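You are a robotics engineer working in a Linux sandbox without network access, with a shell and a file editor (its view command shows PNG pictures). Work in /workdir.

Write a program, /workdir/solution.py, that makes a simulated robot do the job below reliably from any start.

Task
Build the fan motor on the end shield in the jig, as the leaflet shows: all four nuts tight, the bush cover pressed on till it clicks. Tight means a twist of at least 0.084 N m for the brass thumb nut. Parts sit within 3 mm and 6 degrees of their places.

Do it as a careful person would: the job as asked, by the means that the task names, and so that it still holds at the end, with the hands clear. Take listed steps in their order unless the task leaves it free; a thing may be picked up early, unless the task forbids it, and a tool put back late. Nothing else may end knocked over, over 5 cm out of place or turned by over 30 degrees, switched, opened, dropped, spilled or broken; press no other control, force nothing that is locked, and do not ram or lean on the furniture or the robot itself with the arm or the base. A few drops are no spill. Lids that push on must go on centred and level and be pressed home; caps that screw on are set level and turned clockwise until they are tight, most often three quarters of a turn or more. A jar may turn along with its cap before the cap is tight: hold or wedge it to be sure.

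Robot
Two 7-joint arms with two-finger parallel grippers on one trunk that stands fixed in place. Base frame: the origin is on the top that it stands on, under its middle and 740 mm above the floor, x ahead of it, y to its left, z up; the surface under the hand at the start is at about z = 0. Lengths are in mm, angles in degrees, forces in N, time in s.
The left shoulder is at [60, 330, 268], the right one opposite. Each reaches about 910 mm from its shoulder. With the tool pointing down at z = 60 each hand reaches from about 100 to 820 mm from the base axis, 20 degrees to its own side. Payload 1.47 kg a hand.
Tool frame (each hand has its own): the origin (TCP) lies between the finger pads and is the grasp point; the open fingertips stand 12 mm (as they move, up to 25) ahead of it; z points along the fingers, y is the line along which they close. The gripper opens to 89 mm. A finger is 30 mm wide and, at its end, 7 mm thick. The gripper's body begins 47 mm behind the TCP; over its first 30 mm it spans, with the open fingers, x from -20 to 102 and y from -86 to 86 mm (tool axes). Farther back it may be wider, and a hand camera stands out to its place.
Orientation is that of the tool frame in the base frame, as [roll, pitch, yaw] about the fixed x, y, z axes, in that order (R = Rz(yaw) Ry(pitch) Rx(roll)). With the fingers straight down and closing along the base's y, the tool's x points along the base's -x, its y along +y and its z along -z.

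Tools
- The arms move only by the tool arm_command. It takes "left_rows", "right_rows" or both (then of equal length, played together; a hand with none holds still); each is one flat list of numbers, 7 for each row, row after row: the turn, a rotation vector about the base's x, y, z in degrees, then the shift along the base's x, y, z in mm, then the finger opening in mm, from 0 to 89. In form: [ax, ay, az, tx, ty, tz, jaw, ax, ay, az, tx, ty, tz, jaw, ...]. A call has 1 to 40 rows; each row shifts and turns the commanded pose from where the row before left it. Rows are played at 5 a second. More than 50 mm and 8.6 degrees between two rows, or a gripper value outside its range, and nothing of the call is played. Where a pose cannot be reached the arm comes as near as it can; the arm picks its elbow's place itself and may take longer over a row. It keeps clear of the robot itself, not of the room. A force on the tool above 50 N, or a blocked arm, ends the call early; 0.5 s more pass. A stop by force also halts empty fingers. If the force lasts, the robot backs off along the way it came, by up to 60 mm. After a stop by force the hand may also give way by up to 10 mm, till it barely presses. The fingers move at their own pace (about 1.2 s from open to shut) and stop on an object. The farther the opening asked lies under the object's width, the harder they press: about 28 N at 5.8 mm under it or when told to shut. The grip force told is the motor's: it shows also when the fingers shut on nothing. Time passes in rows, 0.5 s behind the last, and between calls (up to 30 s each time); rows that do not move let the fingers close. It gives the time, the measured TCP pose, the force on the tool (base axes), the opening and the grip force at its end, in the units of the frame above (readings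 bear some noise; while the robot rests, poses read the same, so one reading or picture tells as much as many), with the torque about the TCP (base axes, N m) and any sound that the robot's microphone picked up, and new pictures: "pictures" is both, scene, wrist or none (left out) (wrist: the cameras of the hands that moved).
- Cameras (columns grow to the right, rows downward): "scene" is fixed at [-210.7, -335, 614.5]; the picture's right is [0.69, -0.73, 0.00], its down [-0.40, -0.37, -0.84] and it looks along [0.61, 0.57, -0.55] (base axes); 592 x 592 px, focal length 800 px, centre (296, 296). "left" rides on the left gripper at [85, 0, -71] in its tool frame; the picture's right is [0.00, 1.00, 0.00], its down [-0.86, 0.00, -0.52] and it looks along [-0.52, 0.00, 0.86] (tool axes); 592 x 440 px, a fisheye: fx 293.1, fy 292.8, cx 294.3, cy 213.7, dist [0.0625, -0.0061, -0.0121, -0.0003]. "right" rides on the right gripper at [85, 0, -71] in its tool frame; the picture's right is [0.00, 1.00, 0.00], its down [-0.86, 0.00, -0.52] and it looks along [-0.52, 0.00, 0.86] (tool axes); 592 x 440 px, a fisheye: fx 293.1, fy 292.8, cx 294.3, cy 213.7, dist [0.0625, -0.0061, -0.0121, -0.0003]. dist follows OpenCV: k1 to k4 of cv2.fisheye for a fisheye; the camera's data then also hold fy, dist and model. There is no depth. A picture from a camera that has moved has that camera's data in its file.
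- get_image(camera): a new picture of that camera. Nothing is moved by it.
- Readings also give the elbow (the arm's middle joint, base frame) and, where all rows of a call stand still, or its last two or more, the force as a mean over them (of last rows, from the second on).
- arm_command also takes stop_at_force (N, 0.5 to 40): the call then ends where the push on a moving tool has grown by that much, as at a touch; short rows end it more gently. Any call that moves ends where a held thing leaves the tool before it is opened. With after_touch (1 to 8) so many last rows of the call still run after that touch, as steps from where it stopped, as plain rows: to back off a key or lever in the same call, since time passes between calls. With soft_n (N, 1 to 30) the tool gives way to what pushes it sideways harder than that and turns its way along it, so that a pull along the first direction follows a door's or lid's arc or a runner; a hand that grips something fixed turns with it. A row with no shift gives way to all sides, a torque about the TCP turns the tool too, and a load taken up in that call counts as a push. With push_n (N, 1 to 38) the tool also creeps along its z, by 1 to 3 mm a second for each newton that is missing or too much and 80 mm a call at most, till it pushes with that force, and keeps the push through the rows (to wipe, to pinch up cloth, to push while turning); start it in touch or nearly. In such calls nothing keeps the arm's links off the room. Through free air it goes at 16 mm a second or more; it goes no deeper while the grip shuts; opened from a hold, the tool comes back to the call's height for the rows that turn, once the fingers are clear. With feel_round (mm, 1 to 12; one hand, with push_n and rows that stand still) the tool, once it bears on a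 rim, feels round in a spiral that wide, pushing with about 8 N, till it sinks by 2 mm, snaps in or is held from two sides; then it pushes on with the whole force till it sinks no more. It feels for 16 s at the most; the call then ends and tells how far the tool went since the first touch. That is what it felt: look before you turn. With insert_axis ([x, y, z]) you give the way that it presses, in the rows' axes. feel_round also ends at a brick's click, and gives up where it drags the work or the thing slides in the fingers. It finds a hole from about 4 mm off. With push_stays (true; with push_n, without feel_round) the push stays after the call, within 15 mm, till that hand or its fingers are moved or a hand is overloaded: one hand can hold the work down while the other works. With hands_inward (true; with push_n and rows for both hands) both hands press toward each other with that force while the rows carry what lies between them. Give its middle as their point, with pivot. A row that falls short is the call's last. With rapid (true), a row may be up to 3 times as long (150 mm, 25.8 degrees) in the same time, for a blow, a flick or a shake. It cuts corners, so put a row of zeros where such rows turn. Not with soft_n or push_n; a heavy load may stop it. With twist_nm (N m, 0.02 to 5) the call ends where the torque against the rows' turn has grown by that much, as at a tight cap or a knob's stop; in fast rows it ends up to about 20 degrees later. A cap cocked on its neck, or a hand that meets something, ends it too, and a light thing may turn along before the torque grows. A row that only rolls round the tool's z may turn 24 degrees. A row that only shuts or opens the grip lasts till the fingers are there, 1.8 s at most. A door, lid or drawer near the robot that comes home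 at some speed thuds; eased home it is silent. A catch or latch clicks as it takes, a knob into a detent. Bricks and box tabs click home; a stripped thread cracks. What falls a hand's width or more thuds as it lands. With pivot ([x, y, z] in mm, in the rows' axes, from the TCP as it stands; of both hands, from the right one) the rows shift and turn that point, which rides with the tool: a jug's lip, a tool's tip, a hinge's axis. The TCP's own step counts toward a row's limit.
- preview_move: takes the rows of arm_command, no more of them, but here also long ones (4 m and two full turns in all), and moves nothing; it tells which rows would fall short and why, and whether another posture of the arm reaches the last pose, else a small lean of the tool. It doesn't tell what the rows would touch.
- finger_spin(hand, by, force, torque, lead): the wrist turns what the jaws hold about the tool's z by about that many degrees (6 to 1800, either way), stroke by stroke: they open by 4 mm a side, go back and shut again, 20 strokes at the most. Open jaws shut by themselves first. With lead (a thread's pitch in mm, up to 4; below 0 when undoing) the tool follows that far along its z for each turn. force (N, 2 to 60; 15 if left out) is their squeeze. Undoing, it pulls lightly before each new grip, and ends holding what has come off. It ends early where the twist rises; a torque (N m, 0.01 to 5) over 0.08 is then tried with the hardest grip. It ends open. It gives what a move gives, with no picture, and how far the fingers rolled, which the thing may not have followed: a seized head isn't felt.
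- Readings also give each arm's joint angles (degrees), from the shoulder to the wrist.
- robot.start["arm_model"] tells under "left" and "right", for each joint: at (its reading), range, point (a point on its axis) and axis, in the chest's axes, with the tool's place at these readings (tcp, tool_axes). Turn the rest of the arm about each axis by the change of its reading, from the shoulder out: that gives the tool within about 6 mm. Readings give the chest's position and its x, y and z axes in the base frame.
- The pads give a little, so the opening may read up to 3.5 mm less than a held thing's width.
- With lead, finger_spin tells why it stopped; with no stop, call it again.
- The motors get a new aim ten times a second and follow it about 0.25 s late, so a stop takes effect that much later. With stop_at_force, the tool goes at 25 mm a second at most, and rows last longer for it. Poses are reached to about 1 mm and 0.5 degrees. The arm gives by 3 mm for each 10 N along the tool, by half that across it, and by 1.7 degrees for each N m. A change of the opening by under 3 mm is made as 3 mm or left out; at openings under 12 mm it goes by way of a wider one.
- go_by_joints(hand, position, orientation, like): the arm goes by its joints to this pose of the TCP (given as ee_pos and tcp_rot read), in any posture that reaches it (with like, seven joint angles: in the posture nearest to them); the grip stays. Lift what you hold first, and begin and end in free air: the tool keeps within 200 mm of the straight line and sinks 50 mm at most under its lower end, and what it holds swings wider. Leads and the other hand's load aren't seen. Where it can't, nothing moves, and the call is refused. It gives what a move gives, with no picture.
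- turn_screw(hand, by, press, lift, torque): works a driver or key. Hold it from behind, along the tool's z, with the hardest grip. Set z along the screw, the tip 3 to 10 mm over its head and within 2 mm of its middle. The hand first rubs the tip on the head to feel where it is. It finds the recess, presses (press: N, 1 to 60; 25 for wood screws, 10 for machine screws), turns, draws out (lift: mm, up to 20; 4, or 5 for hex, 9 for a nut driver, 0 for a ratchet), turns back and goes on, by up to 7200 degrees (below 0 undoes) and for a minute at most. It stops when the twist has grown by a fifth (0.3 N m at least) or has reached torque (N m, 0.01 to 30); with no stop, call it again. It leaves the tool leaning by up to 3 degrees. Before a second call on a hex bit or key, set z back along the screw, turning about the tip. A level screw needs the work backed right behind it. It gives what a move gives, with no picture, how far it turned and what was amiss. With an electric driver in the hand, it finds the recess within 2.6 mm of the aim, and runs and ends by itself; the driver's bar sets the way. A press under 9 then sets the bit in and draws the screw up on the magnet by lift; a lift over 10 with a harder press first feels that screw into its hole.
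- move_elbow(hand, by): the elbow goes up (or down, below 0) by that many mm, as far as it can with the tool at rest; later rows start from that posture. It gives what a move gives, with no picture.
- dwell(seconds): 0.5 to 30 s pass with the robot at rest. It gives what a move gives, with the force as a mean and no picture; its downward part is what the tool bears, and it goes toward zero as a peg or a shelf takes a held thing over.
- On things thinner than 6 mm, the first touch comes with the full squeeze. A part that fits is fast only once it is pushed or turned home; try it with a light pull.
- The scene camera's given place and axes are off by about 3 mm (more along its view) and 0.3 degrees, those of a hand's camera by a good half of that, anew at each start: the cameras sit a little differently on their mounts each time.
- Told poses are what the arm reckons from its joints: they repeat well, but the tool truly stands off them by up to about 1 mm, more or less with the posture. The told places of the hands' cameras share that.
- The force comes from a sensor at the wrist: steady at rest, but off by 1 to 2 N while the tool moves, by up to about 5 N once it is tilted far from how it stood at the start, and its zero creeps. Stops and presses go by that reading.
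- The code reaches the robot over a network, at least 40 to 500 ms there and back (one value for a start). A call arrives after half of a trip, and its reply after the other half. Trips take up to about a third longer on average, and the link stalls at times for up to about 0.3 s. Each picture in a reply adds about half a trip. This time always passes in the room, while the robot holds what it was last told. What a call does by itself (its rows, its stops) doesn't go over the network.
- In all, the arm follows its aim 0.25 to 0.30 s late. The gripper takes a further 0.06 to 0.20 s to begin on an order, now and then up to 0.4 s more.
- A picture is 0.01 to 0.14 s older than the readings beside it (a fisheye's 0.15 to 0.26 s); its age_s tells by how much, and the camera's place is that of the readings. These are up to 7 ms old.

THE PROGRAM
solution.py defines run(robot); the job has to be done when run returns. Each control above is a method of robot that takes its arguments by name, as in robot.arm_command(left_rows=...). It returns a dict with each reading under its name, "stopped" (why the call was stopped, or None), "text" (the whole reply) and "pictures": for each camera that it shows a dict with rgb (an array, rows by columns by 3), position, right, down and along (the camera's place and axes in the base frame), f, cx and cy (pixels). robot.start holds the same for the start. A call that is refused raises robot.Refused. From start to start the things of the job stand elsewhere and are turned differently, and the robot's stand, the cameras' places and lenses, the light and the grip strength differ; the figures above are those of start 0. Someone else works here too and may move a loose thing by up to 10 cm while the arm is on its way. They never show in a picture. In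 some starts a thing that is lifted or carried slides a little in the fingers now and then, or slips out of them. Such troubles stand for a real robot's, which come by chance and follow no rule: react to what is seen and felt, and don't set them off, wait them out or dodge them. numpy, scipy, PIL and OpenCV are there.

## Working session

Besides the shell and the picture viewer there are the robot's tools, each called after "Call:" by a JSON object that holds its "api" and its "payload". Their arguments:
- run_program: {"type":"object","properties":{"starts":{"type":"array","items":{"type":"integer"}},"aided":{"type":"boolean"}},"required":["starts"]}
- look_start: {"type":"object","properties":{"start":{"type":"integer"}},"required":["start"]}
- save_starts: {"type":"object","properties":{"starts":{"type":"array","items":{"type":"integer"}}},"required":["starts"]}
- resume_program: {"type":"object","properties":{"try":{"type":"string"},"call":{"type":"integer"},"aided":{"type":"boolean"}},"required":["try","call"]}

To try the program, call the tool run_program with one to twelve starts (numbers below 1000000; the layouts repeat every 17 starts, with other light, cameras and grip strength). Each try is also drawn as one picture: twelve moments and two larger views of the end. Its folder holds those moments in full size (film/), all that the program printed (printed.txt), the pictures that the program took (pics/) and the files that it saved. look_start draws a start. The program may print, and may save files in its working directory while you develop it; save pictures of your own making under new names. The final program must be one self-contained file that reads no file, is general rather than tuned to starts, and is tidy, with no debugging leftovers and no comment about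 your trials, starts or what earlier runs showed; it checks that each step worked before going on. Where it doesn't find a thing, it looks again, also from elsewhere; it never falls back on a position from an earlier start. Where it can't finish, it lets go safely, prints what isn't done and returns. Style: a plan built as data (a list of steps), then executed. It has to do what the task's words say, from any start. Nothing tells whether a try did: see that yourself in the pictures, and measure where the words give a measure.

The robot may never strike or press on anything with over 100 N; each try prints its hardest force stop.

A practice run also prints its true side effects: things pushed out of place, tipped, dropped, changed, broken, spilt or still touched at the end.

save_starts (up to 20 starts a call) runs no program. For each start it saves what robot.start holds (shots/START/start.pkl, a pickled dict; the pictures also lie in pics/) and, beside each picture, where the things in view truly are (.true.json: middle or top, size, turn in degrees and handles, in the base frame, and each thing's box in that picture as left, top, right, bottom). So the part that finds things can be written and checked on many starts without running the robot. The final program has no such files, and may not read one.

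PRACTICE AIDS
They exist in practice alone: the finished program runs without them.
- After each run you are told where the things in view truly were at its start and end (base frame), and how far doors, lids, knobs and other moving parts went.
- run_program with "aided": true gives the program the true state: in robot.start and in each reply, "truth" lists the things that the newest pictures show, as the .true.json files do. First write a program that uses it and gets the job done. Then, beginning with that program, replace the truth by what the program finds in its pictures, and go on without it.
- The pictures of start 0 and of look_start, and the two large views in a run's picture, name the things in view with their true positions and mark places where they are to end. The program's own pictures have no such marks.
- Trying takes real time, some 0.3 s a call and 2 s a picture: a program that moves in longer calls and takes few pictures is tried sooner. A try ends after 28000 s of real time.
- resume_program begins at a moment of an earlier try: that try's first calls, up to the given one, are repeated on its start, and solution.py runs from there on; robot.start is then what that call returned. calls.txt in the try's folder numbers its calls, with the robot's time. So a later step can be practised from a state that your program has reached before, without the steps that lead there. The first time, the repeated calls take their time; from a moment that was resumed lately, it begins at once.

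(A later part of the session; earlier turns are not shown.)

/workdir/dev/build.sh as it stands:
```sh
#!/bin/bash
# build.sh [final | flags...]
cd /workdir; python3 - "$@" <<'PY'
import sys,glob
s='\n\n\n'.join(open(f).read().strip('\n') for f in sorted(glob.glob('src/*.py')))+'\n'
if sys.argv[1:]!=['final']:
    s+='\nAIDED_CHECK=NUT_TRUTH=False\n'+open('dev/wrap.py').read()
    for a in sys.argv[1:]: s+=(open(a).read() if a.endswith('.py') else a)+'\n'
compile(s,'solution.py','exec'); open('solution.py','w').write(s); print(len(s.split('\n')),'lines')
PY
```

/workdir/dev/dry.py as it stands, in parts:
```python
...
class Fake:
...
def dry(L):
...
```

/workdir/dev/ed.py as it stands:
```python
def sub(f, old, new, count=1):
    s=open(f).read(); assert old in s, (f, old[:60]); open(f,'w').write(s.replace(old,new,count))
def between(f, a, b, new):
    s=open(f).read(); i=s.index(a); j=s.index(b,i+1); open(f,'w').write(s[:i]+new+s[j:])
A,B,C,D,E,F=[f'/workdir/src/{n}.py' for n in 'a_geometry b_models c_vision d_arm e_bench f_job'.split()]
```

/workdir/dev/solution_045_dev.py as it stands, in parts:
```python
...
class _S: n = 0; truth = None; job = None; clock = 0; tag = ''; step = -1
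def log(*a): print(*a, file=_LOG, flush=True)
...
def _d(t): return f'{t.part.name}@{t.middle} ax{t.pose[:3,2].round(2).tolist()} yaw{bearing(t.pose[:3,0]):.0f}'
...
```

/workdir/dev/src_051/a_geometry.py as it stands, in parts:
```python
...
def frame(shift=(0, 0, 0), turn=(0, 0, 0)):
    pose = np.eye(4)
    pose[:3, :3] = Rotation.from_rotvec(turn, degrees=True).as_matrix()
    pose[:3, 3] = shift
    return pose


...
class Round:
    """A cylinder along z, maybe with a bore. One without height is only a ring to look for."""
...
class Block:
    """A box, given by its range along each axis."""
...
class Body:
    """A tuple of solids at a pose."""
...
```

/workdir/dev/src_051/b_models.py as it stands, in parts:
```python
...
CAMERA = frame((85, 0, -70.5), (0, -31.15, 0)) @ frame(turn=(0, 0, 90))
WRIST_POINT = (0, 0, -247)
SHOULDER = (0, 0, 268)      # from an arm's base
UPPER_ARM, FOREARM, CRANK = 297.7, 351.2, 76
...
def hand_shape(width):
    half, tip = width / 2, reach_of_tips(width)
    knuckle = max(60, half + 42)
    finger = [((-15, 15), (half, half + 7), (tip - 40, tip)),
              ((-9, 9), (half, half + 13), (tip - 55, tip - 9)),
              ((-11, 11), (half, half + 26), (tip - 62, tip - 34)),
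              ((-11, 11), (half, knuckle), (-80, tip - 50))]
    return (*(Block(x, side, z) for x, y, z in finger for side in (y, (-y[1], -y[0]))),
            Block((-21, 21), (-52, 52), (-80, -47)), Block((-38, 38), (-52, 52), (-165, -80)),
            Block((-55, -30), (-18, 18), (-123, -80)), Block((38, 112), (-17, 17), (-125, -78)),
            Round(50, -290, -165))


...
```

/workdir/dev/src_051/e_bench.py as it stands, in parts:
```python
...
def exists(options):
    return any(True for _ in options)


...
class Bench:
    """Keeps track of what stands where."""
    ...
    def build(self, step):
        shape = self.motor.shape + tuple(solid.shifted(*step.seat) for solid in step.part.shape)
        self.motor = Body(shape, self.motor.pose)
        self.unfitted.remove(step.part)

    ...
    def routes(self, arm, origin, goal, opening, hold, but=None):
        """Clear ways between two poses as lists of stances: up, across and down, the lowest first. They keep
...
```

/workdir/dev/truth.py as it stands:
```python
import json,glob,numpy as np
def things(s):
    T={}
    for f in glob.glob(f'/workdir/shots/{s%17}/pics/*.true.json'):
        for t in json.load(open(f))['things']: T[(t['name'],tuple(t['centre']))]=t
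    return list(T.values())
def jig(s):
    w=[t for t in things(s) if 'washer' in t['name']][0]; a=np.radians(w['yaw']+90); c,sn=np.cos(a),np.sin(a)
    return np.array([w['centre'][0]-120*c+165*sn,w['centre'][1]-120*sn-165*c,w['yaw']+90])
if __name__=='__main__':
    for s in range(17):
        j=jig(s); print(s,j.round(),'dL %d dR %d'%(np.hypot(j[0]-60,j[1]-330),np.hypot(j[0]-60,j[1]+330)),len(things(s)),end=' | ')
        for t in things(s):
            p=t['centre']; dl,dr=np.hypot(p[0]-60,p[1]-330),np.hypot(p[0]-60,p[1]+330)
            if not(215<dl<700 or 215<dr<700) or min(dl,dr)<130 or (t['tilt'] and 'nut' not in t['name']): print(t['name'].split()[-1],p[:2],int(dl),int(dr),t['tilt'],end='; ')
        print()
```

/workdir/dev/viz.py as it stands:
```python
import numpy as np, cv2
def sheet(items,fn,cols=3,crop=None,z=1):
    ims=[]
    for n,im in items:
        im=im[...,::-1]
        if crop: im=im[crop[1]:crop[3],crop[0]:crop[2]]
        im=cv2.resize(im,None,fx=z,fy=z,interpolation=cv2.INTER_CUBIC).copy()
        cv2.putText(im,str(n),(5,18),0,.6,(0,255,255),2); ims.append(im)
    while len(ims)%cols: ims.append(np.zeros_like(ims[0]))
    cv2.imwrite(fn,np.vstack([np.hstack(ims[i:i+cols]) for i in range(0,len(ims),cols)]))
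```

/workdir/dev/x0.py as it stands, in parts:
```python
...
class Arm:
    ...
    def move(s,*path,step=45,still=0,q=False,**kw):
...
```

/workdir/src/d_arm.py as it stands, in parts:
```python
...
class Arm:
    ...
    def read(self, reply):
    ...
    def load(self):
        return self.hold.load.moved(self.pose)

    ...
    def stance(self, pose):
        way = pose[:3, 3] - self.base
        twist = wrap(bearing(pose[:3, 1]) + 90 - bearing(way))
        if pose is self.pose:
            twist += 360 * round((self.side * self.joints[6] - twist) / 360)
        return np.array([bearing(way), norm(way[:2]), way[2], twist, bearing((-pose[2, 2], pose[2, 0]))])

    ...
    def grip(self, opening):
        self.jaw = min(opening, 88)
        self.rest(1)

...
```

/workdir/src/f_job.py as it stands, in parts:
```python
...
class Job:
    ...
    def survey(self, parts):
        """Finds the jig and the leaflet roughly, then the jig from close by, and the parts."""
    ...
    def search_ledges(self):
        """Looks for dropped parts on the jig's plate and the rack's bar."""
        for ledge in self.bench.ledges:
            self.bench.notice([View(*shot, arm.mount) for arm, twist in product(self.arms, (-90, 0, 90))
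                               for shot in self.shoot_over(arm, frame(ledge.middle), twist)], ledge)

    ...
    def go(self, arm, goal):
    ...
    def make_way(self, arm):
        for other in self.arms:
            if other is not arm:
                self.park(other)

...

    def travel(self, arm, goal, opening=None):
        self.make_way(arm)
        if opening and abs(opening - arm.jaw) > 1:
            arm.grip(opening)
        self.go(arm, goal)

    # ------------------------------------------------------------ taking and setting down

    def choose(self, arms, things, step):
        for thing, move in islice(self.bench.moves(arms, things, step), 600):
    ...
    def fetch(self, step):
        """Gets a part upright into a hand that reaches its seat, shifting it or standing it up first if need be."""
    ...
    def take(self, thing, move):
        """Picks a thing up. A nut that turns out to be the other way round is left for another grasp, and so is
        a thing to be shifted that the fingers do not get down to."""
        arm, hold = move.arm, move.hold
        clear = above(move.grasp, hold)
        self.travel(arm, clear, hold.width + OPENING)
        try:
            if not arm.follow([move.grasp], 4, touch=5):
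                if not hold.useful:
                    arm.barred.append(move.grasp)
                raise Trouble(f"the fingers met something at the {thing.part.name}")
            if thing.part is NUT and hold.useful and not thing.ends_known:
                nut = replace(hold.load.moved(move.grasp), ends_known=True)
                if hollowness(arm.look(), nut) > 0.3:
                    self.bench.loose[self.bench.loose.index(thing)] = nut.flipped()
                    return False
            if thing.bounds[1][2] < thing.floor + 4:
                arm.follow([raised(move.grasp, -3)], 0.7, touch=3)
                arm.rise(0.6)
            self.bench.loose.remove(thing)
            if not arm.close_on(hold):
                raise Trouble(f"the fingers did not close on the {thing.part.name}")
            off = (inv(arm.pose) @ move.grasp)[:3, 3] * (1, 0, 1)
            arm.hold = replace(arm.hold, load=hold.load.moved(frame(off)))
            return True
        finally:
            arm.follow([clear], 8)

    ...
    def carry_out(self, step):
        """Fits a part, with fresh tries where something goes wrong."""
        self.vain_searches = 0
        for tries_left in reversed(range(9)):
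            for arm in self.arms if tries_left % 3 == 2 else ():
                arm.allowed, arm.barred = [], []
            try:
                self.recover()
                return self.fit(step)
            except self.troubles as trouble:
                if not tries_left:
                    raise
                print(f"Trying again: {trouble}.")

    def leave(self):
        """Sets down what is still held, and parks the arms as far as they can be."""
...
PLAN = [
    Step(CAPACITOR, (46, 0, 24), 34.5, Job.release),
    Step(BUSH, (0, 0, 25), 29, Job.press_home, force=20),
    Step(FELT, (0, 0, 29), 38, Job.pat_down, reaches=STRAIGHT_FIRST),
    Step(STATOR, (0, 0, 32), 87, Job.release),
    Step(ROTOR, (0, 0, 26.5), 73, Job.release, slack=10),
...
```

```bash
cd /workdir; cat src/c_vision.py
```

```text
# ---------------------------------------------------------------- pictures

TRIALS = np.random.default_rng(0).normal(size=(3000, 6)) * np.linspace(0, 1.3, 3000)[:, None] ** 0.5


def sample(image, pixels, blend=cv2.INTER_LINEAR):
    pixels = np.atleast_2d(pixels).astype(np.float32)
    grid = pixels.reshape(len(pixels), -1, 2)
    values = cv2.remap(image, grid, None, blend, borderMode=cv2.BORDER_REPLICATE)
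    return values.reshape(pixels.shape[:-1] + image.shape[2:])


def tone(rgb):
    """Brightness, redness and blueness, all as logarithms."""
    logs = np.log(np.maximum(rgb, 0) + 6)
    return np.stack([logs.mean(-1), logs[..., 0] - logs[..., 1], logs[..., 2] - logs[..., 1]], -1)


def differs(contrast):
    bright, red, blue = np.moveaxis(contrast, -1, 0)
    return (np.hypot(red, blue) > 0.125) | (bright < -0.85) | (bright > 0.55)


def filled(mask, outline=np.array):
    """A mask with the outlines of its patches filled in."""
    mask = cv2.morphologyEx(mask.astype(np.uint8), cv2.MORPH_CLOSE, np.ones((2, 2)))
    for patch in cv2.findContours(mask, cv2.RETR_EXTERNAL, cv2.CHAIN_APPROX_NONE)[0]:
        cv2.drawContours(mask, [outline(patch)], -1, 1, cv2.FILLED)
    return mask


class View:
    """A hand camera's picture, and where it was taken from."""

    def __init__(self, picture, tool, width, mount):
        self.rgb = cv2.GaussianBlur(picture["rgb"].astype(np.float32), (0, 0), 0.7)
        self.focal = np.array([picture["f"], picture["fy"]])
        self.middle = np.array([picture["cx"], picture["cy"]])
        self.lens = np.polynomial.Polynomial([0, 1, *np.c_[np.zeros(4), picture["dist"]].ravel()])
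        self.tool, self.width = tool, width
        self.pose = tool @ mount
        self.eye = self.pose[:3, 3]
        self.hand = Body(hand_shape(round(width)), tool)
        self.slopes = [cv2.Sobel(self.rgb, -1, *order, scale=1 / 8) for order in ((1, 0), (0, 1))]

    def project(self, points):
        local = apply(inv(self.pose), points)
        off_axis = np.minimum(np.arctan2(norm(local[..., :2], axis=-1), local[..., 2]), 1.3)
        return self.middle + self.focal * unit(local[..., :2]) * self.lens(off_axis)[..., None]

    def locate(self, pixels, height):
        """Where the rays of these pixels come down to that height."""
        flat = (pixels - self.middle) / self.focal
        angles = np.linspace(0, 1.3, 200)
        off_axis = np.interp(norm(flat, axis=-1, keepdims=True), self.lens(angles), angles)
        ray = np.concatenate([unit(flat) * np.sin(off_axis), np.cos(off_axis)], -1) @ self.pose[:3, :3].T
        return self.eye + ray * (height - self.eye[2]) / np.minimum(ray[..., 2:], -0.05)

    def shows(self, points, blockers=(), margin=1.5):
        pixels = self.project(points)
        shown = (pixels > 3).all(-1) & (pixels < np.array(self.rgb.shape[1::-1]) - 4).all(-1)
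        shown &= norm((pixels - self.middle) / self.focal, axis=-1) < 1.12
        for blocker in blockers:
            shown[shown] = ~blocker.hides(points[shown], self.eye, margin)
        return shown

    @cached_property
    def ground(self):
        """The point of the bench behind every other pixel."""
        rows, columns = np.mgrid[:self.rgb.shape[0]:2, :self.rgb.shape[1]:2]
        return self.locate(np.dstack([columns, rows]) + 0.5, 0)

    def open_ground(self, known, ledge=None):
        """Marks the pixels that show the bench or that ledge, or something on it other than the known bodies."""
        points, near = self.ground, norm(self.ground - self.eye, axis=-1) < 750
        if ledge:
            points = points + (self.eye - points) * (ledge.bounds[1][2] + 3.2) / self.eye[2]
            near &= ledge.distance(points) < 3.3
        shown = self.shows(points, [self.hand, *known], 3) & near
        return cv2.resize(shown.astype(np.float32), self.rgb.shape[1::-1], interpolation=cv2.INTER_NEAREST)

    def mat_tone(self, ground):
        away = norm(self.ground - self.tool[:3, 3] * (1, 1, 0), axis=-1) + 1e4 * (ground[::2, ::2] == 0)
        return np.median(tone(self.rgb[::2, ::2][away <= max(250, np.percentile(away, 1))]), axis=0)

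    def edges_near(self, pixels, normals, reach):
        """How strong an edge runs across each normal, in half pixels from -reach to reach."""
        spots = pixels[:, None] + np.arange(-reach, reach + 0.1, 0.5)[:, None] * normals[:, None]
        across, down = (sample(slope, spots, cv2.INTER_CUBIC) for slope in self.slopes)
        x, y = normals.T[..., None, None]
        return np.maximum(norm(across * x + down * y, axis=-1) - 0.5 * norm(down * x - across * y, axis=-1), 0)

    def fit(self, body, spread, blockers=(), axes=np.eye(4)):
        """Lays a body's edges on those of the picture. The spread tells how far it may be off along
        and about the axes. Returns the body where it is seen, and the share of its edges found."""
        about = axes.copy()
        about[:3, 3] = body.middle
        spread, state = np.array(spread, float), np.zeros(6)

        def guess():
            return body.moved(about @ frame(*np.reshape(state * spread, (2, 3))) @ inv(about))

        for reach in (None, 2.5, 2, 1.5, 1.5):
            points, tangents = guess().outline(self.eye)
            shown = self.shows(points, blockers)
            if shown.sum() < 12:
                return body, 0
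            points, tangents = points[shown], tangents[shown]
            pixels = self.project(points)
            normals = unit(self.project(points + 0.1 * tangents) - pixels)[:, ::-1] * (-1, 1)
            pull = np.stack([10 * ((self.project(points + 0.1 * axis) - pixels) * normals).sum(1)
                             for axis in about[:3, :3].T], 1)
            effect = np.c_[pull, np.radians(np.cross(apply(inv(about), points), pull))] * spread
            if reach is None:
                state = self.rough_fit(pixels, normals, effect)
                continue
            offset, trust = self.nearest_edges(pixels, normals, reach)
            step = np.zeros(6)
            for _ in range(6):
                miss = offset - effect @ step
                weight = 3 * trust / (1 + (miss / (0.35 * reach)) ** 2) ** 2
                step += np.linalg.solve(effect.T * weight @ effect + np.eye(6),
                                        effect.T @ (weight * miss) - state - step)
            state = state + step
        gaps = norm(pixels[:, None] - pixels, axis=-1) * norm(body.middle - self.eye) / self.focal[0]
        crowding = np.exp(-(gaps / 0.9) ** 2).sum(1)
        return guess(), np.average(trust * (abs(offset - effect @ step) < 0.8), weights=1 / crowding)

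    def rough_fit(self, pixels, normals, effect):
        reach = int(np.clip(3 * norm(effect, axis=1).max(), 3, 30))
        strength = self.edges_near(pixels, normals, reach)
        strength = (strength / (cv2.dilate(strength, np.ones((1, 9))) + 2)) ** 2
        places = np.clip(np.rint(2 * (TRIALS @ effect.T + reach)).astype(int), 0, 4 * reach)
        votes = strength[np.arange(len(pixels)), places].mean(1)
        return TRIALS[np.argmax(votes - 0.005 * (TRIALS ** 2 * effect.any(0)).sum(1))]

    def nearest_edges(self, pixels, normals, reach):
        strength = self.edges_near(pixels, normals, reach + 0.5)
        before, here, after = strength[:, :-2], strength[:, 1:-1], strength[:, 2:]
        offsets = np.arange(-reach, reach + 0.1, 0.5)
        peaks = here * (here >= before) * (here > after)
        best = np.arange(len(pixels)), np.argmax(peaks * np.exp(-(offsets / reach) ** 2), axis=1)
        between = 0.25 * (before - after)[best] / np.minimum((before + after - 2 * here)[best], -1e-6)
        return offsets[best[1]] + np.clip(between, -0.25, 0.25), peaks[best] ** 2 / (peaks[best] ** 2 + 9)


class Search:
    """What a picture shows on the bench, or on a wooden ledge, besides the known bodies."""

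    def __init__(self, view, known, ledge=None):
        self.view = view
        self.ground, self.floor = view.open_ground(known), 0
        self.mat = view.mat_tone(self.ground)
        tones = tone(cv2.GaussianBlur(view.rgb, (0, 0), 0.6))
        self.things = filled(differs(tones - self.mat) * self.ground) * self.ground
        if ledge:
            self.ground, self.floor = view.open_ground(known, ledge), ledge.bounds[1][2]
            wood = np.median(tones[self.ground > 0], axis=0) if self.ground.any() else self.mat
            other = differs(tones - self.mat) * differs(tones - wood) * self.ground
            self.things = filled(cv2.morphologyEx(other, cv2.MORPH_OPEN, np.ones((3, 3))), cv2.convexHull) * self.ground

    def blobs(self):
        """The middle and the half width, in pixels, of each thick spot."""
        depth = cv2.GaussianBlur(cv2.distanceTransform(self.things.astype(np.uint8), cv2.DIST_L2, 5), (0, 0), 1)
        while depth.max() > 1.6:
            row, column = np.unravel_index(depth.argmax(), depth.shape)
            yield np.array([column, row]), depth[row, column]
            cv2.circle(depth, (int(column), int(row)), int(1.4 * depth[row, column] + 2), 0, cv2.FILLED)

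    def match(self, body, slack):
        """Slides a body's picture by up to slack pixels. Returns how well its top covers a thing with
        nothing round it, the body at that place, and the tone that it covers. Sides are left out, as
        they mirror the mat."""
        solids = [apply(body.pose, wireframe((solid,))) for solid in body.shape]
        pixels = self.view.project(np.vstack(solids))
        corner = np.floor(pixels.min(0)).astype(int) - 6
        size = np.ceil(pixels.max(0)).astype(int) + 7 - corner
        top, whole = np.zeros((2, *size[::-1]), np.float32)
        for points in solids:
            pixels = np.rint(self.view.project(points) - corner).astype(np.int32)
            high = points[:, 2] >= points[:, 2].max() - min(0.55 * np.ptp(points[:, 2]), 9)
            cv2.fillConvexPoly(top, cv2.convexHull(pixels[high]), 1)
            cv2.fillConvexPoly(whole, cv2.convexHull(pixels), 1)
        halo = cv2.dilate(whole, np.ones((9, 9))) - cv2.dilate(whole, np.ones((3, 3)))

        def cut(image, start, extent):
            return cv2.warpAffine(image, np.c_[np.eye(2), -start], tuple(map(int, extent)), flags=cv2.INTER_NEAREST)

        (covered, spilt), (seen, seen_round) = (
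            [cv2.matchTemplate(cut(image, corner - slack, size + 2 * slack), mask, cv2.TM_CCORR) / mask.sum()
             for mask in (top, halo)] for image in (self.things, self.ground))
        scores = covered / np.maximum(seen, 0.3) ** 0.7 - spilt / np.maximum(seen_round, 0.3)
        shift = np.array(np.unravel_index(scores.argmax(), scores.shape)[::-1]) - slack
        weight = top * cut(self.things, corner + shift, size) + 1e-6
        colour = np.tensordot(weight, cut(self.view.rgb, corner + shift, size), 2) / weight.sum()
        middle = body.middle
        place = self.view.locate(self.view.project(middle) + shift, middle[2])
        return scores.max(), body.moved(frame(place - middle)), tone(colour) - self.mat

    def likeness(self, thing, slack):
        score, thing, colour = self.match(thing, slack)
        return score * tone_likeness(colour, thing.part), thing

    def sees(self, thing):
        """The share of a thing that this picture shows."""
        return sample(self.ground, self.view.project(thing.points)).mean()

    def misses(self, thing):
        """Whether the picture shows that a thing is gone from its place."""
        if self.sees(thing) < 0.85:
            return False
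        score, _, colour = self.match(thing, 6)
        return score < 0.15 or tone_likeness(colour, thing.part) < 0.07

    def guesses(self, parts, known):
        """For each blob that is no known thing and each part that it may be, where that part would be."""
        view = self.view
        for pixel, half_width in self.blobs():
            if any(thing.hides(view.locate(pixel, 0), view.eye, 3) for thing in known):
                continue
            patch = cv2.getRectSubPix(view.rgb, (int(1.5 * half_width) + 1,) * 2, pixel.astype(float))
            colour = tone(patch.mean((0, 1))) - self.mat
            size = half_width * norm(view.locate(pixel, self.floor + 15) - view.eye) / view.focal[0]
            for part in parts:
                expected = np.sort(np.ptp(wireframe(part.shape[:1]), axis=0)[:2])[0] / 2
                if not 0.45 < size / expected < 2.2 or tone_likeness(colour, part) < 0.1:
                    continue
                for ways in part.resting(self.floor):
                    tries = [self.likeness(self.placed(thing, pixel), 2 + int(half_width / 2)) for thing in ways]
                    chosen = []
                    for score, thing in sorted(tries, key=itemgetter(0), reverse=True):
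                        if score > 0.25 and all(turn_between(thing.pose, other) > 25 for other in chosen):
                            chosen.append(thing.pose)
                            yield view.fit(thing, (2.5, 2.5, 0, 0, 0, 5), [view.hand])
                        if len(chosen) == (5 if part is ROTOR else 1):
                            break

    def placed(self, body, pixel):
        """The body with the top of its first solid at that pixel."""
        points = apply(body.pose, wireframe(body.shape[:1]))
        top = np.append(points[:, :2].mean(0), points[:, 2].max())
        return body.moved(frame(self.view.locate(pixel, top[2]) - top))


def tone_likeness(colour, part):
    return 1 / (1 + norm((colour - part.tone) / (1.1, 0.2, 0.22)) ** 4)


def identify(searches, wanted, known=()):
    """The new things that agree best with all these pictures, for as many wanted parts as are seen."""
    ranked = []
    for search in searches:
        for thing, share in search.guesses(dict.fromkeys(wanted), known):
            witnesses = [other for other in searches if other is search or other.sees(thing) > 0.85]
            score = np.average([other.likeness(thing, 3)[0] for other in witnesses],
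                               weights=[norm(other.view.eye - thing.middle) ** -2 for other in witnesses])
            usual = thing.part is ROTOR or thing.upright != (thing.part is NUT)
            nearness = 1 - norm(search.view.eye - thing.middle) / 3000
            ranked.append((score * (0.25 + share) * nearness * (1 if usual else 0.8), thing))
    wanted, found = list(wanted), []
    for score, thing in sorted(ranked, key=itemgetter(0), reverse=True):
        clear = all(min(other.distance(thing.middle), thing.distance(other.middle)) > 3 for other in (*known, *found))
        if score > 0.3 and thing.part in wanted and clear:
            wanted.remove(thing.part)
            found.append(thing)
    return found


def find_jig(views):
    """The jig's pose: the motor's axis, with x toward the capacitor's pocket."""
    fits = [(0, None)]
    for view in views:
        search = Search(view, [Body(ROBOT, np.eye(4))])
        for pixel, half_width in search.blobs():
            if not 40 < half_width * norm(view.locate(pixel, 20) - view.eye) / view.focal[0] < 90:
                continue
            jigs = [Body(JIG[:1], frame(turn=(0, 0, yaw))) for yaw in range(0, 90, 6)]
            score, jig, _ = max((search.match(search.placed(jig, pixel), 15) for jig in jigs), key=itemgetter(0))
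            for yaw in range(0, 360, 90) if score > 0.5 else ():
                pose = jig.pose @ frame((10, 0, 0), (0, 0, yaw)) @ frame((-10, 0, 0))
                body, share = view.fit(Body(JIG + REAR_SHIELD, pose), (5, 5, 0, 0, 0, 3), [view.hand])
                fits.append((share * search.sees(body), body.pose))
    share, pose = max(fits, key=itemgetter(0))
    return pose if share > 0.4 else None


def find_leaflet(views, jig):
    """The pose of the middle of the leaflet's lower edge, where its pale sheet meets the mat."""
    sheet = [(0.5 * z, y, z) for z in (3, 8) for y in range(-203, 204, 29)]
    sheet += [(0.5 * z, y, z) for z in (5, 15, 25) for y in (-205, 205)]
    mat = [(-4, y, 0) for y in range(-203, 204, 29)] + [(x, y, 0) for x in (0, 5, 10) for y in (-218, 218)]
    maps = []
    for view in views:
        search = Search(view, [Body(ROBOT, np.eye(4)), Body(JIG + RACK + WALLS, jig)])
        bright, red, _ = np.moveaxis(tone(view.rgb) - search.mat, -1, 0)
        pale = np.clip(np.minimum(bright / 0.4, red / 0.15), 0, 1) * 2 - 1
        maps.append(np.dstack([pale * search.ground, search.ground]).astype(np.float32))
    pose, score = jig, 0
    for grid in ((range(120, 290, 5), range(-200, 201, 40), range(-14, 15, 2)),
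                 (range(-6, 7, 2), range(-80, 81, 4), range(-2, 3))):
        poses = [pose @ frame((x, y, 0), (0, 0, yaw)) for x, y, yaw in product(*grid)]
        points = np.array([apply(option, sheet + mat) for option in poses])
        votes = sum(sample(image, view.project(points)) for view, image in zip(views, maps))
        scores = (votes[..., 0] / (votes[..., 1] + 0.3) * np.repeat([1, -1], [len(sheet), len(mat)])).mean(1)
        pose, score = poses[scores.argmax()], scores.max()
    return pose if score > 0.4 else None


def find_tip(view, jig, sway, blockers):
    """The shift from the motor's axis to the shaft's tip, which may lean that far aside."""
    blockers = [*blockers, Body((Round(4, 0, 108),), jig)]
    shifts = [(x, y, 0) for x, y in product(1.2 * np.arange(-3, 4), repeat=2) if np.hypot(x, y) < sway]
    fits = [view.fit(Body(SHAFT_TIP, frame(shift) @ jig), (0.8, 0.8, 0, 0, 0, 0), blockers) for shift in shifts]
    tip, _ = max(fits, key=lambda fit: fit[1] - 0.01 * apart(fit[0].pose, jig))
    return frame((tip.pose - jig)[:3, 3])


def examine(view, thing, expected):
    """Tries each way in which a thing may rest about there on a close picture, and favours the expected one.
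    Returns the thing as it is seen, and how well."""
    def refined(guess, favour):
        for spread in (3, 1):
            guess, share = view.fit(guess, (spread, spread, 0, 0, 0, 2 * spread), [view.hand])
        return guess, favour * share * ((2 + shading(view, guess)) / 3 if thing.part is NUT and share else 1)

    pixel = view.project(thing.middle)
    others = [thing, *(way.moved(frame(view.locate(pixel, way.middle[2]) - way.middle))
                       for ways in thing.part.resting(thing.floor) for way in ways)]
    tries = [refined(expected, 1.1), *(refined(other, 1) for other in others if not expected.on_post)]
    seen, score = max(tries, key=itemgetter(1))
    if seen.part in TOP_ENDS and seen.lying:
        turned, turned_score = refined(seen.flipped(), 1)
        if top_share(view, turned) > top_share(view, seen) + 0.2:
            return turned, turned_score
    if seen.part is COVER and not seen.lying and is_open_above(view, seen) == seen.upright:
        return seen.flipped(), score
    return seen, score


def top_share(view, thing):
    """How much is seen of the top end of a thing that lies on its side."""
    bulk = Body(thing.shape[:1], thing.pose)
    return view.fit(Body(TOP_ENDS[thing.part], thing.pose), (0.5, 0.5, 0, 0, 0, 1), [view.hand, bulk])[1]


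def is_open_above(view, cover):
    """Whether a cover shows the wide mouth of its cup rather than the hole in its top."""
    top = frame((*cover.middle[:2], cover.bounds[1][2]))
    hole, mouth = (view.fit(Body((Round(radius, 0, 0),), top), (0.5, 0.5, 0, 0, 0, 0), [view.hand])[1]
                   for radius in (5.1, 14.7))
    return mouth > hole


def shading(view, nut):
    """How well the bright spots on a nut are those that face up; its other faces mirror the dark mat."""
    pixels = view.project(nut.points)
    pixels = np.dstack(np.meshgrid(*np.linspace(pixels.min(0), pixels.max(0), 30).T)).reshape(-1, 2)
    rays = view.locate(pixels, 0) - view.eye
    enter, leave = nut.shape[0].crossing(apply(inv(nut.pose), view.eye), rays @ nut.pose[:3, :3], -0.5)
    points = (view.eye + rays * enter[:, None])[enter < leave]
    upward = nut.distance(points + (0, 0, 0.05)) - nut.distance(points)
    return np.corrcoef(upward, tone(sample(view.rgb, pixels[enter < leave]))[:, 0])[0, 1]


def hollowness(view, nut):
    """How much darker than the rest of it the middle of the end is that is taken for a nut's top."""
    nut, _ = view.fit(nut, (0.7, 0.7, 0, 0, 0, 2), [view.hand])
    x, y = np.mgrid[-4.5:4.6:0.5, -4.5:4.6:0.5].reshape(2, -1)
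    x, y = x[np.hypot(x, y) < 4.6], y[np.hypot(x, y) < 4.6]
    bright = tone(sample(view.rgb, view.project(apply(nut.pose, np.c_[x, y, 0 * x + nut.part.height]))))[:, 0]
    return np.median(bright) - np.percentile(bright[np.hypot(x, y) < 2.6], 15)


def stands_upright(view, bush):
    """Whether a bush in the fingers shows its top: brighter all round than the bore within it."""
    bush, _ = view.fit(bush, (0.7, 0.3, 2.5, 0, 0, 0), [view.hand], view.tool)
    circles = [[radius * heading(angle) + (0, 0, BUSH.height) for angle in range(0, 360, 15)] for radius in (6.2, 2.5)]
    rim, bore = tone(sample(view.rgb, view.project(apply(bush.pose, np.array(circles)))))[..., 0]
    return np.percentile(rim, 15) > np.median(bore)
```

```bash
cd /workdir/dev; python3 - <<'E'
exec(open('/workdir/dev/ed.py').read())
sub(B,"""WRIST_POINT = (0, 0, -247)
""","""LENS = Block((72, 102), (-17, 17), (-78, -64))
WRIST_POINT = (0, 0, -247)
""")
sub(B,"""            Round(50, -290, -165))
""","""            Round(50, -290, -165), LENS)
""")
sub(C,"""        self.hand = Body(hand_shape(round(width)), tool)
""","""        self.hand = Body(tuple(solid for solid in hand_shape(round(width)) if solid is not LENS), tool)
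""")
sub(F,"""    def travel(self, arm, goal, opening=None):
        self.make_way(arm)
        if opening and abs(opening - arm.jaw) > 1:
            arm.grip(opening)
        self.go(arm, goal)
""","""    def travel(self, arm, goal, opening=None):
        \"\"\"Goes to a pose with the fingers at the narrower of their two openings.\"\"\"
        self.make_way(arm)
        if opening and opening < arm.jaw - 1:
            arm.grip(opening)
        self.go(arm, goal)
        if opening and opening > arm.jaw + 1:
            arm.grip(opening)
""")
sub(F,"""                if not hold.useful:
                    arm.barred.append(move.grasp)
""","""                arm.barred.append(move.grasp)
""")
sub(F,"""A nut that turns out to be the other way round is left for another grasp, and so is
        a thing to be shifted that the fingers do not get down to.""","""A nut that turns out to be the other way round is left for another grasp, and so is
        a thing that the fingers do not get down to.""")
E
(V=1 python3 dry.py 0 1 2 3 4 5 6 7 8 > /tmp/dryB0.txt 2>&1 & V=1 python3 dry.py 9 10 11 12 13 14 15 16 > /tmp/dryB1.txt 2>&1; wait); grep '!!' /tmp/dryB*.txt; for i in 0 1; do diff <(sed 's/| cpu.*//' /tmp/dryA$i.txt) <(sed 's/| cpu.*//' /tmp/dryB$i.txt); done; grep -n -A24 '^L6' /tmp/dryB0.txt
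```

```text
117c117
<    colla l use [-65, 423, 29, -10, 0]>[-28, 304, 130, -17, 0] 
---
>    colla l use [-65, 423, 29, -25, 0]>[-28, 304, 130, -17, 0] 
34c34
<    space l use [-60, 192, 28, 3, 0]>[-49, 288, 93, -41, 0]
---
>    space l use [-60, 192, 28, -12, 0]>[-49, 288, 93, -41, 0]
141:L6 homes 45 -59
142-   capac l use [-90, 241, 39, 138, 0]>[-55, 325, 63, 55, 0]
143-   bush r use [70, 544, 31, -25, 0]>[70, 418, 56, 20, 0]
144-   felt  l use [-10, 264, 44, -20, 0]>[-62, 301, 53, -28, 0]
145-   stato l use [26, 253, 35, 27, 0]>[-62, 301, 67, 62, 0]
146-   rotor l use [-106, 237, 105, 68, 0]>[-62, 301, 131, -28, 0]
147-   space r use [75, 535, 28, -26, 0]>[70, 418, 93, 20, 0]
148-   washe l use [-21, 279, 44, 6, 0]>[-62, 301, 101, -28, 0]
149-   front l use [-80, 394, 34, 87, 0]>[-62, 301, 98, -28, 0]
150-   nut r SHIFT [80, 525, 29, -115, -10]>[54, 452, 29, 0, -10]
151-   nut r use [54, 460, 27, 0, 0]>[20, 440, 28, 92, 68]
152-   nut r use [22, 440, 32, 0, 0]>[72, 389, 116, 18, 0]
153-   nut r use [46, 277, 27, 5, 0]>[20, 440, 28, 92, 68]
154-   nut r use [22, 440, 32, 0, 0]>[69, 448, 116, 21, 0]
155-   nut r use [39, 289, 27, 55, 0]>[20, 440, 28, 92, 68]
156-   nut r use [22, 440, 32, 0, 0]>[74, 433, 116, -74, 0]
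157-   nut r SHIFT [4, 106, 31, -40, -30]>[6, 289, 31, 0, -30]
158-   nut r use [6, 299, 27, 0, 0]>[5, 394, 28, 61, 68]
159-   nut r use [6, 402, 32, 0, 0]>[66, 405, 116, 24, 0]
160-   bush l SHIFT [-154, 114, 31, 35, -30]>[76, 280, 31, -88, -30]
161-   bush l use [78, 280, 31, -60, 0]>[-62, 301, 116, -28, 0]
162-   felt  l use [2, 260, 44, -2, 0]>[-62, 301, 113, -28, 0]
163-   cover r use [16, 351, 32, -1, 0]>[70, 418, 116, 20, 0]
164-   colla r use [46, 396, 29, 3, 0]>[70, 418, 130, 20, 0] | cpu 16 rows 984 hops 134
165-L7 homes 59 -45
```

```bash
cd /workdir/runs; for r in 022 024 027 030 034 045 049 051; do for d in ${r}_start*; do if grep -q "Stopped" $d/printed.txt; then echo "$d: $(sort $d/printed.txt | uniq -c | sed 's/Trying again: //' | tr -s ' ' | tr '\n' '|' | cut -c1-330)"; fi; done; done; echo; cat 0{22,24,27,30,34,45,49,51}_start*/printed.txt | grep slipped | sed 's/.*the \(.*\) has slipped.*/\1/' | sort | uniq -c; cat ../dev/slips.py | head -30
```

```text
024_start342:  1 Stopped: the felt ring is not to be seen. Not fitted: felt ring, cover, collar.| 1 the felt ring has slipped.|
024_start344:  1 Stopped: the cover does not click. Not fitted: cover, collar.| 1 the fingers did not close on the bush.|
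027_start351:  1 Stopped: the fingers met something at the spacer. Not fitted: spacer, washer, front shield, nut, nut, nut, nut, bush, felt ring, cover, collar.| 1 Taking it anew: the bush has slipped.| 6 the fingers met something at the spacer.| 1 the rotor has slipped.| 1 the spacer does not go down into its seat.| 1 the spacer has slipped.
027_start512:  1 Stopped: the rotor is out of reach. Not fitted: rotor, spacer, washer, front shield, nut, nut, nut, nut, bush, felt ring, cover, collar.| 1 the fingers did not close on the bush.| 2 the rotor has slipped.| 6 the rotor is out of reach.|
030_start691:  1 Stopped: the felt ring is not to be seen. Not fitted: felt ring, cover, collar.| 1 Taking it anew: the felt ring does not lie flat.| 1 the felt ring does not go down into its seat.| 1 the felt ring has slipped.|
034_start694:  1 Stopped: the washer is not clearly seen. Not fitted: washer, front shield, nut, nut, nut, nut, bush, felt ring, cover, collar.| 1 the washer has slipped.| 7 the washer is not clearly seen.|
045_start706:  1 Stopped: the fingers did not close on the capacitor. Not fitted: capacitor, bush, felt ring, stator, rotor, spacer, washer, front shield, nut, nut, nut, nut, bush, felt ring, cover, collar.| 1 the capacitor has slipped.| 7 the fingers did not close on the capacitor.|
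049_start717:  1 Stopped: the bush is out of reach. Not fitted: bush, felt ring, cover, collar.| 8 the bush is out of reach.| 1 the felt ring has slipped.|
051_start735:  1 Stopped: the fingers met something at the nut. Not fitted: nut, nut, bush, felt ring, cover, collar.| 8 the fingers met something at the nut.| 2 the nut has slipped.|
051_start737:  1 Stopped: the left arm has no clear way. Not fitted: bush, felt ring, cover, collar.| 1 the bush has slipped.| 7 the left arm has no clear way.|

      5 bush
      2 capacitor
      1 collar
      1 cover
      7 felt ring
      2 front shield
     22 nut
      6 rotor
      2 spacer
      2 stator
      1 washer
import glob,re,numpy as np
n=0
for f in sorted(glob.glob('/workdir/runs/*/log.txt')):
    L=open(f).read().split('\n'); jig=None; steps=sum(l.startswith('STEP') for l in L)
    for i,l in enumerate(L):
        m=re.match(r'SURVEY jig \[\s*([-\d.]+)\s+([-\d.]+)',l)
        if m: jig=np.array([float(m[1]),float(m[2])])
        if 'TROUBLE' in l and ('slip' in l or 'not in the fingers' in l) and jig is not None:
            p=[x for x in L[max(0,i-4):i] if re.match(r'  \. \d+ \d+s',x)]
            if not p: continue
            m=re.search(r'\[\s*([-\d.]+)\s+([-\d.]+)\s+([-\d.]+)\s*\] F',p[-1]); P=np.array(list(map(float,m.groups())))
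            t=float(re.match(r'  \. \d+ (\d+)s',p[-1])[1])
            k=max(j for j in range(i) if L[j].startswith(' TAKE')) if any(x.startswith(' TAKE') for x in L[:i]) else None
            tt=[float(re.match(r'  \. \d+ (\d+)s',x)[1]) for x in L[k:i] if re.match(r'  \. \d+ \d+s',x)] if k else [0]*4
            print(f.split('/')[3],l[12:50].ljust(40),'d %.0f z %.0f'%(np.linalg.norm(P[:2]-jig),P[2]),'dt %.0f'%(t-tt[min(2,len(tt)-1)]), p[-1].split()[4])
```

```bash
cd /workdir/dev; cat > t69.py <<'E'
# after a slip at any hop, is there a way home / to an outlook?
import sys; Ls=list(map(int,sys.argv[1:])); sys.argv=sys.argv[:1]
exec(open('/workdir/dev/dry.py').read())
_gj=Fake.go_by_joints; bad=[]; cnt=[0]
def gj(s,hand,position,orientation,like):
    r=_gj(s,hand,position,orientation,like); arm=s.job.arms[hand=='right']; b=s.job.bench
    if arm.hold:
        old=arm.pose; arm.pose=s.P[hand].copy(); cnt[0]+=1
        j=arm.joints; arm.joints=list(like)
        if not exists(b.routes(arm,arm.pose,arm.home,0,None)): print('   NO WAY HOME',arm.name,arm.hold.load.part.name,arm.stance(arm.pose).round(),flush=True)
        arm.pose=old; arm.joints=j
    return r
Fake.go_by_joints=gj
for L in Ls:
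    import io,contextlib
    print('L',L,flush=True); dry(L)
E
nohup python3 t69.py 0 1 2 3 4 5 6 7 8 > /tmp/f0.txt 2>&1 &
nohup python3 t69.py 9 10 11 12 13 14 15 16 > /tmp/f1.txt 2>&1 &
grep -n "def leaflet_true" -A8 T.py; cat probe9.py | head -40
```

```text
22:def leaflet_true(s):
23-    for _,P in sets():
24-        if _%17!=s%17: continue
25-        for n,c in P.items():
26-            if n[0] in 'lrc':
27-                for t in c['truth']:
28-                    if 'leaflet' in t['name']: return frame((*t['centre'][:2],0),(0,0,t['yaw']+90))@frame((-96.5,0,0))
29-def known_true(s,P):
30-    J=P['J']; K=[Body(ROBOT,np.eye(4)),Body(JIG+REAR_SHIELD+RACK+WALLS+BEYOND_BENCH,J)]
--
56:def leaflet_true(s):
57-    j=TR.jig(s); l=LEAF[s%17]; return frame((*j[:2],0),(0,0,j[2]))@frame((*l[:2],0),(0,0,l[2]))
58-def tthings(ts): return [Thing(NAMES[t['name']].shape,true_pose(t),NAMES[t['name']]) for t in ts if t['name'] in NAMES]
59-
60-import hashlib
61-PARTS={p.name:p for p in NAMES.values()}
62-def meta(d):
63-    out=[]
64-    with open(d+'/meta.pkl','rb') as f:
ALWAYS, SOME, COUNT = [0, 14, 7], [1, 2, 3, 5, 6, 15], 3
def _lies(job, robot, arm, part, tag, about):
    seen = {}
    for c in (arm.name, 'scene'):
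        for t in robot.r.get_image(camera=c).get('truth') or []:
            if _N.get(t['name']) is part: seen[tuple(t['centre'])] = t
    out = [f"{t['centre']} jig{apply(inv(job.bench.motor.pose), t['centre']).round()} tilt {t['tilt']}" for t in seen.values()
           if not any(norm(o.middle - t['centre']) < 8 for o in job.bench.of_kind(part))]
    log(' ' + tag, part.name, *out); return ' '.join(out)
def _run(robot):
    rng = np.random.default_rng(int(abs(robot.start['pictures']['scene']['rgb'].astype(int).sum())))
    job = Job(robot); job.survey([s.part for s in PLAN]); b = job.bench
    for k in rng.permutation([*ALWAYS, *rng.choice(SOME, COUNT, replace=False)]):
        step = PLAN[k]; log('PROBE', k, step.part.name, 'call', _S.n); job.vain_searches = 0; fell = '?'; notes = []; spared = []
        try:
            move = job.fetch(step); arm = move.arm; hold = arm.hold
            spared = b.of_kind(step.part)
            route = next(b.routes(arm, arm.pose, b.lookout(move.release, hold), arm.width, hold))
            way = [p for p in glide(arm.swing(*route), 20) if apart(p, b.motor.pose) > 125] or [arm.pose]
            i = rng.integers(len(way)); j = max(i - 3, 0)
            if j: job.travel(arm, way[j])
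            poses = glide([arm.aim, *way[j:i + 2]], 25)[1:] or [arm.aim]
            rows = np.reshape(arm.rows(poses, arm.jaw)[arm.name + '_rows'], (-1, 7)); rows[-2:, 6] = hold.width + 8
            arm.hold = None; arm.jaw = hold.width + 8; arm.read(robot.arm_command(**{arm.name + '_rows': rows.ravel().tolist()})); arm.rest(6)
            fell = f'from z{way[i][2, 3]:.0f} at {way[i][:2, 3].round()} ' + _lies(job, robot, arm, step.part, 'FELL', way[i])
            kinds = b.of_kind; b.of_kind = lambda part: [t for t in kinds(part) if not any(apart(t.pose, s.pose) < 8 for s in spared)]
            for tries in range(5):
                try: job.recover(); move = job.fetch(step); break
                except job.troubles as e: notes.append(str(e)); log(' TROUBLE', e)
            else: raise Impasse('gave up')
            arm = move.arm; _S.tag = 'held'; arm.look(); t = _true(arm.load)
            result = f"HELD tilt {t and t['tilt']} off {t and (t['centre'] - arm.load.middle).round()}"
        except (Impasse, *job.troubles) as e: result = f'FAILED {e}'
        b.__dict__.pop('of_kind', None)
        log('RESULT', step.part.name, fell, '=>', result, notes); print(step.part.name, fell, '=>', result, len(notes))
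        with suppress(*job.troubles): job.recover()
_wrapped = run
def run(robot):
    _wrapped(robot)
    raise SystemError('end of probe')
```

```bash
cd /workdir/dev; cat > probe13.py <<'E'
JIGP, LEAFP, DONE = (327.5, 187, -45), (487, -43, -141), 10
_bi = Bench.__init__
def _binit(b, *a):
    _bi(b, *a)
    for st in PLAN[:DONE]: b.build(st)
    b.loose = b.loose[2:] if DONE > 6 else b.loose
Bench.__init__ = _binit
Job.find_furniture = lambda job, shots: (frame((*JIGP[:2], 0), (0, 0, JIGP[2])), frame((*LEAFP[:2], 0), (0, 0, LEAFP[2] + 90)) @ frame((-96.5, 0, 0)))
def _run(robot):
    job = Job(robot); job.survey([s.part for s in PLAN]); b = job.bench
    log('LOOSE', *[_d(t) for t in b.loose])
    _S.tag = 'ledge'; job.search_ledges(); log('LEDGE', *[_d(t) for t in b.loose if t.floor])
    try:
        move = job.fetch(PLAN[10]); log('HELD'); print('held')
    except (Impasse, *job.troubles) as e: log('FAILED', e); print('failed', e)
    job.leave()
E
./build.sh dev/probe13.py; cat /tmp/f0.txt /tmp/f1.txt | cut -c1-100
```

```text
1827 lines
L 0
L0 homes 59 -29 | rotor l SHIFT [10, 146, 104, 0, -10]>[14, 283, 104, 0, -10] | cpu 11 rows 824 hops
L 1
L 9
L9 homes 45 -59 | felt  l SHIFT [-6, 371, 44, 36, 0]>[-26, 290, 26, 0, 0] | stato l SHIFT [-65, 182,
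L 10
```

Call:
{"api": "resume_program", "payload": {"try": "051_start735", "call": 568, "aided": true}}

```text
start 735: the program ran to its end; ended at 1573 s after 195 calls; force stops 0; side effects: none; picture: runs/052_start735/film.png
truly, at the start (base frame, mm): bronze bush middle [273.0, -5.0, 7.0], turned -133.0 degrees; felt oil ring middle [607.0, 297.0, 23.0], turned -135.0 degrees; bronze bush middle [209.0, 166.0, 7.0], turned -156.0 degrees; felt oil ring middle [568.0, 258.0, 23.0], turned -135.0 degrees; wound stator middle [506.0, 472.0, 21.0], turned 52.0 degrees; cage rotor middle [420.0, 327.0, 16.0], turned 135.0 degrees; blue spacer middle [459.0, 154.0, 6.0], turned -65.0 degrees; red fibre washer middle [530.0, 219.0, 22.0], turned -135.0 degrees; front end shield middle [62.0, 179.0, 13.0], turned 89.0 degrees; white shaft collar middle [242.0, -52.0, 8.0], turned -75.0 degrees; box capacitor middle [198.0, 76.0, 16.0], turned -178.0 degrees; brass thumb nut middle [476.0, 252.0, 7.0], turned -118.0 degrees; brass thumb nut middle [234.0, 227.0, 7.0], turned -22.0 degrees; brass thumb nut middle [372.0, 299.0, 7.0], turned -13.0 degrees; brass thumb nut middle [168.0, -112.0, 7.0], turned -21.0 degrees; black bush cover middle [416.0, 116.0, 8.0], turned -31.0 degrees
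truly, at the end (base frame, mm): bronze bush middle [273.0, -5.0, 7.0], turned -133.0 degrees; felt oil ring middle [607.0, 297.0, 23.0], turned -135.0 degrees; wound stator middle [327.0, 187.0, 52.0], turned -45.0 degrees; cage rotor middle [328.0, 187.0, 76.0], turned 105.0 degrees; front end shield middle [327.0, 187.0, 76.0], turned 45.0 degrees; white shaft collar middle [242.0, -52.0, 8.0], turned -75.0 degrees; box capacitor middle [360.0, 154.0, 40.0], turned -136.0 degrees; brass thumb nut middle [364.0, 200.0, 37.0], turned 31.0 degrees; brass thumb nut middle [448.0, 426.0, 9.0], turned 39.0 degrees; brass thumb nut middle [295.0, 187.0, 92.0], turned 87.0 degrees; brass thumb nut middle [360.0, 187.0, 92.0], turned 75.0 degrees; black bush cover middle [416.0, 116.0, 8.0], turned -31.0 degrees; fan motor leaflet middle [487.0, -43.0, 133.0], turned -141.0 degrees
held
```

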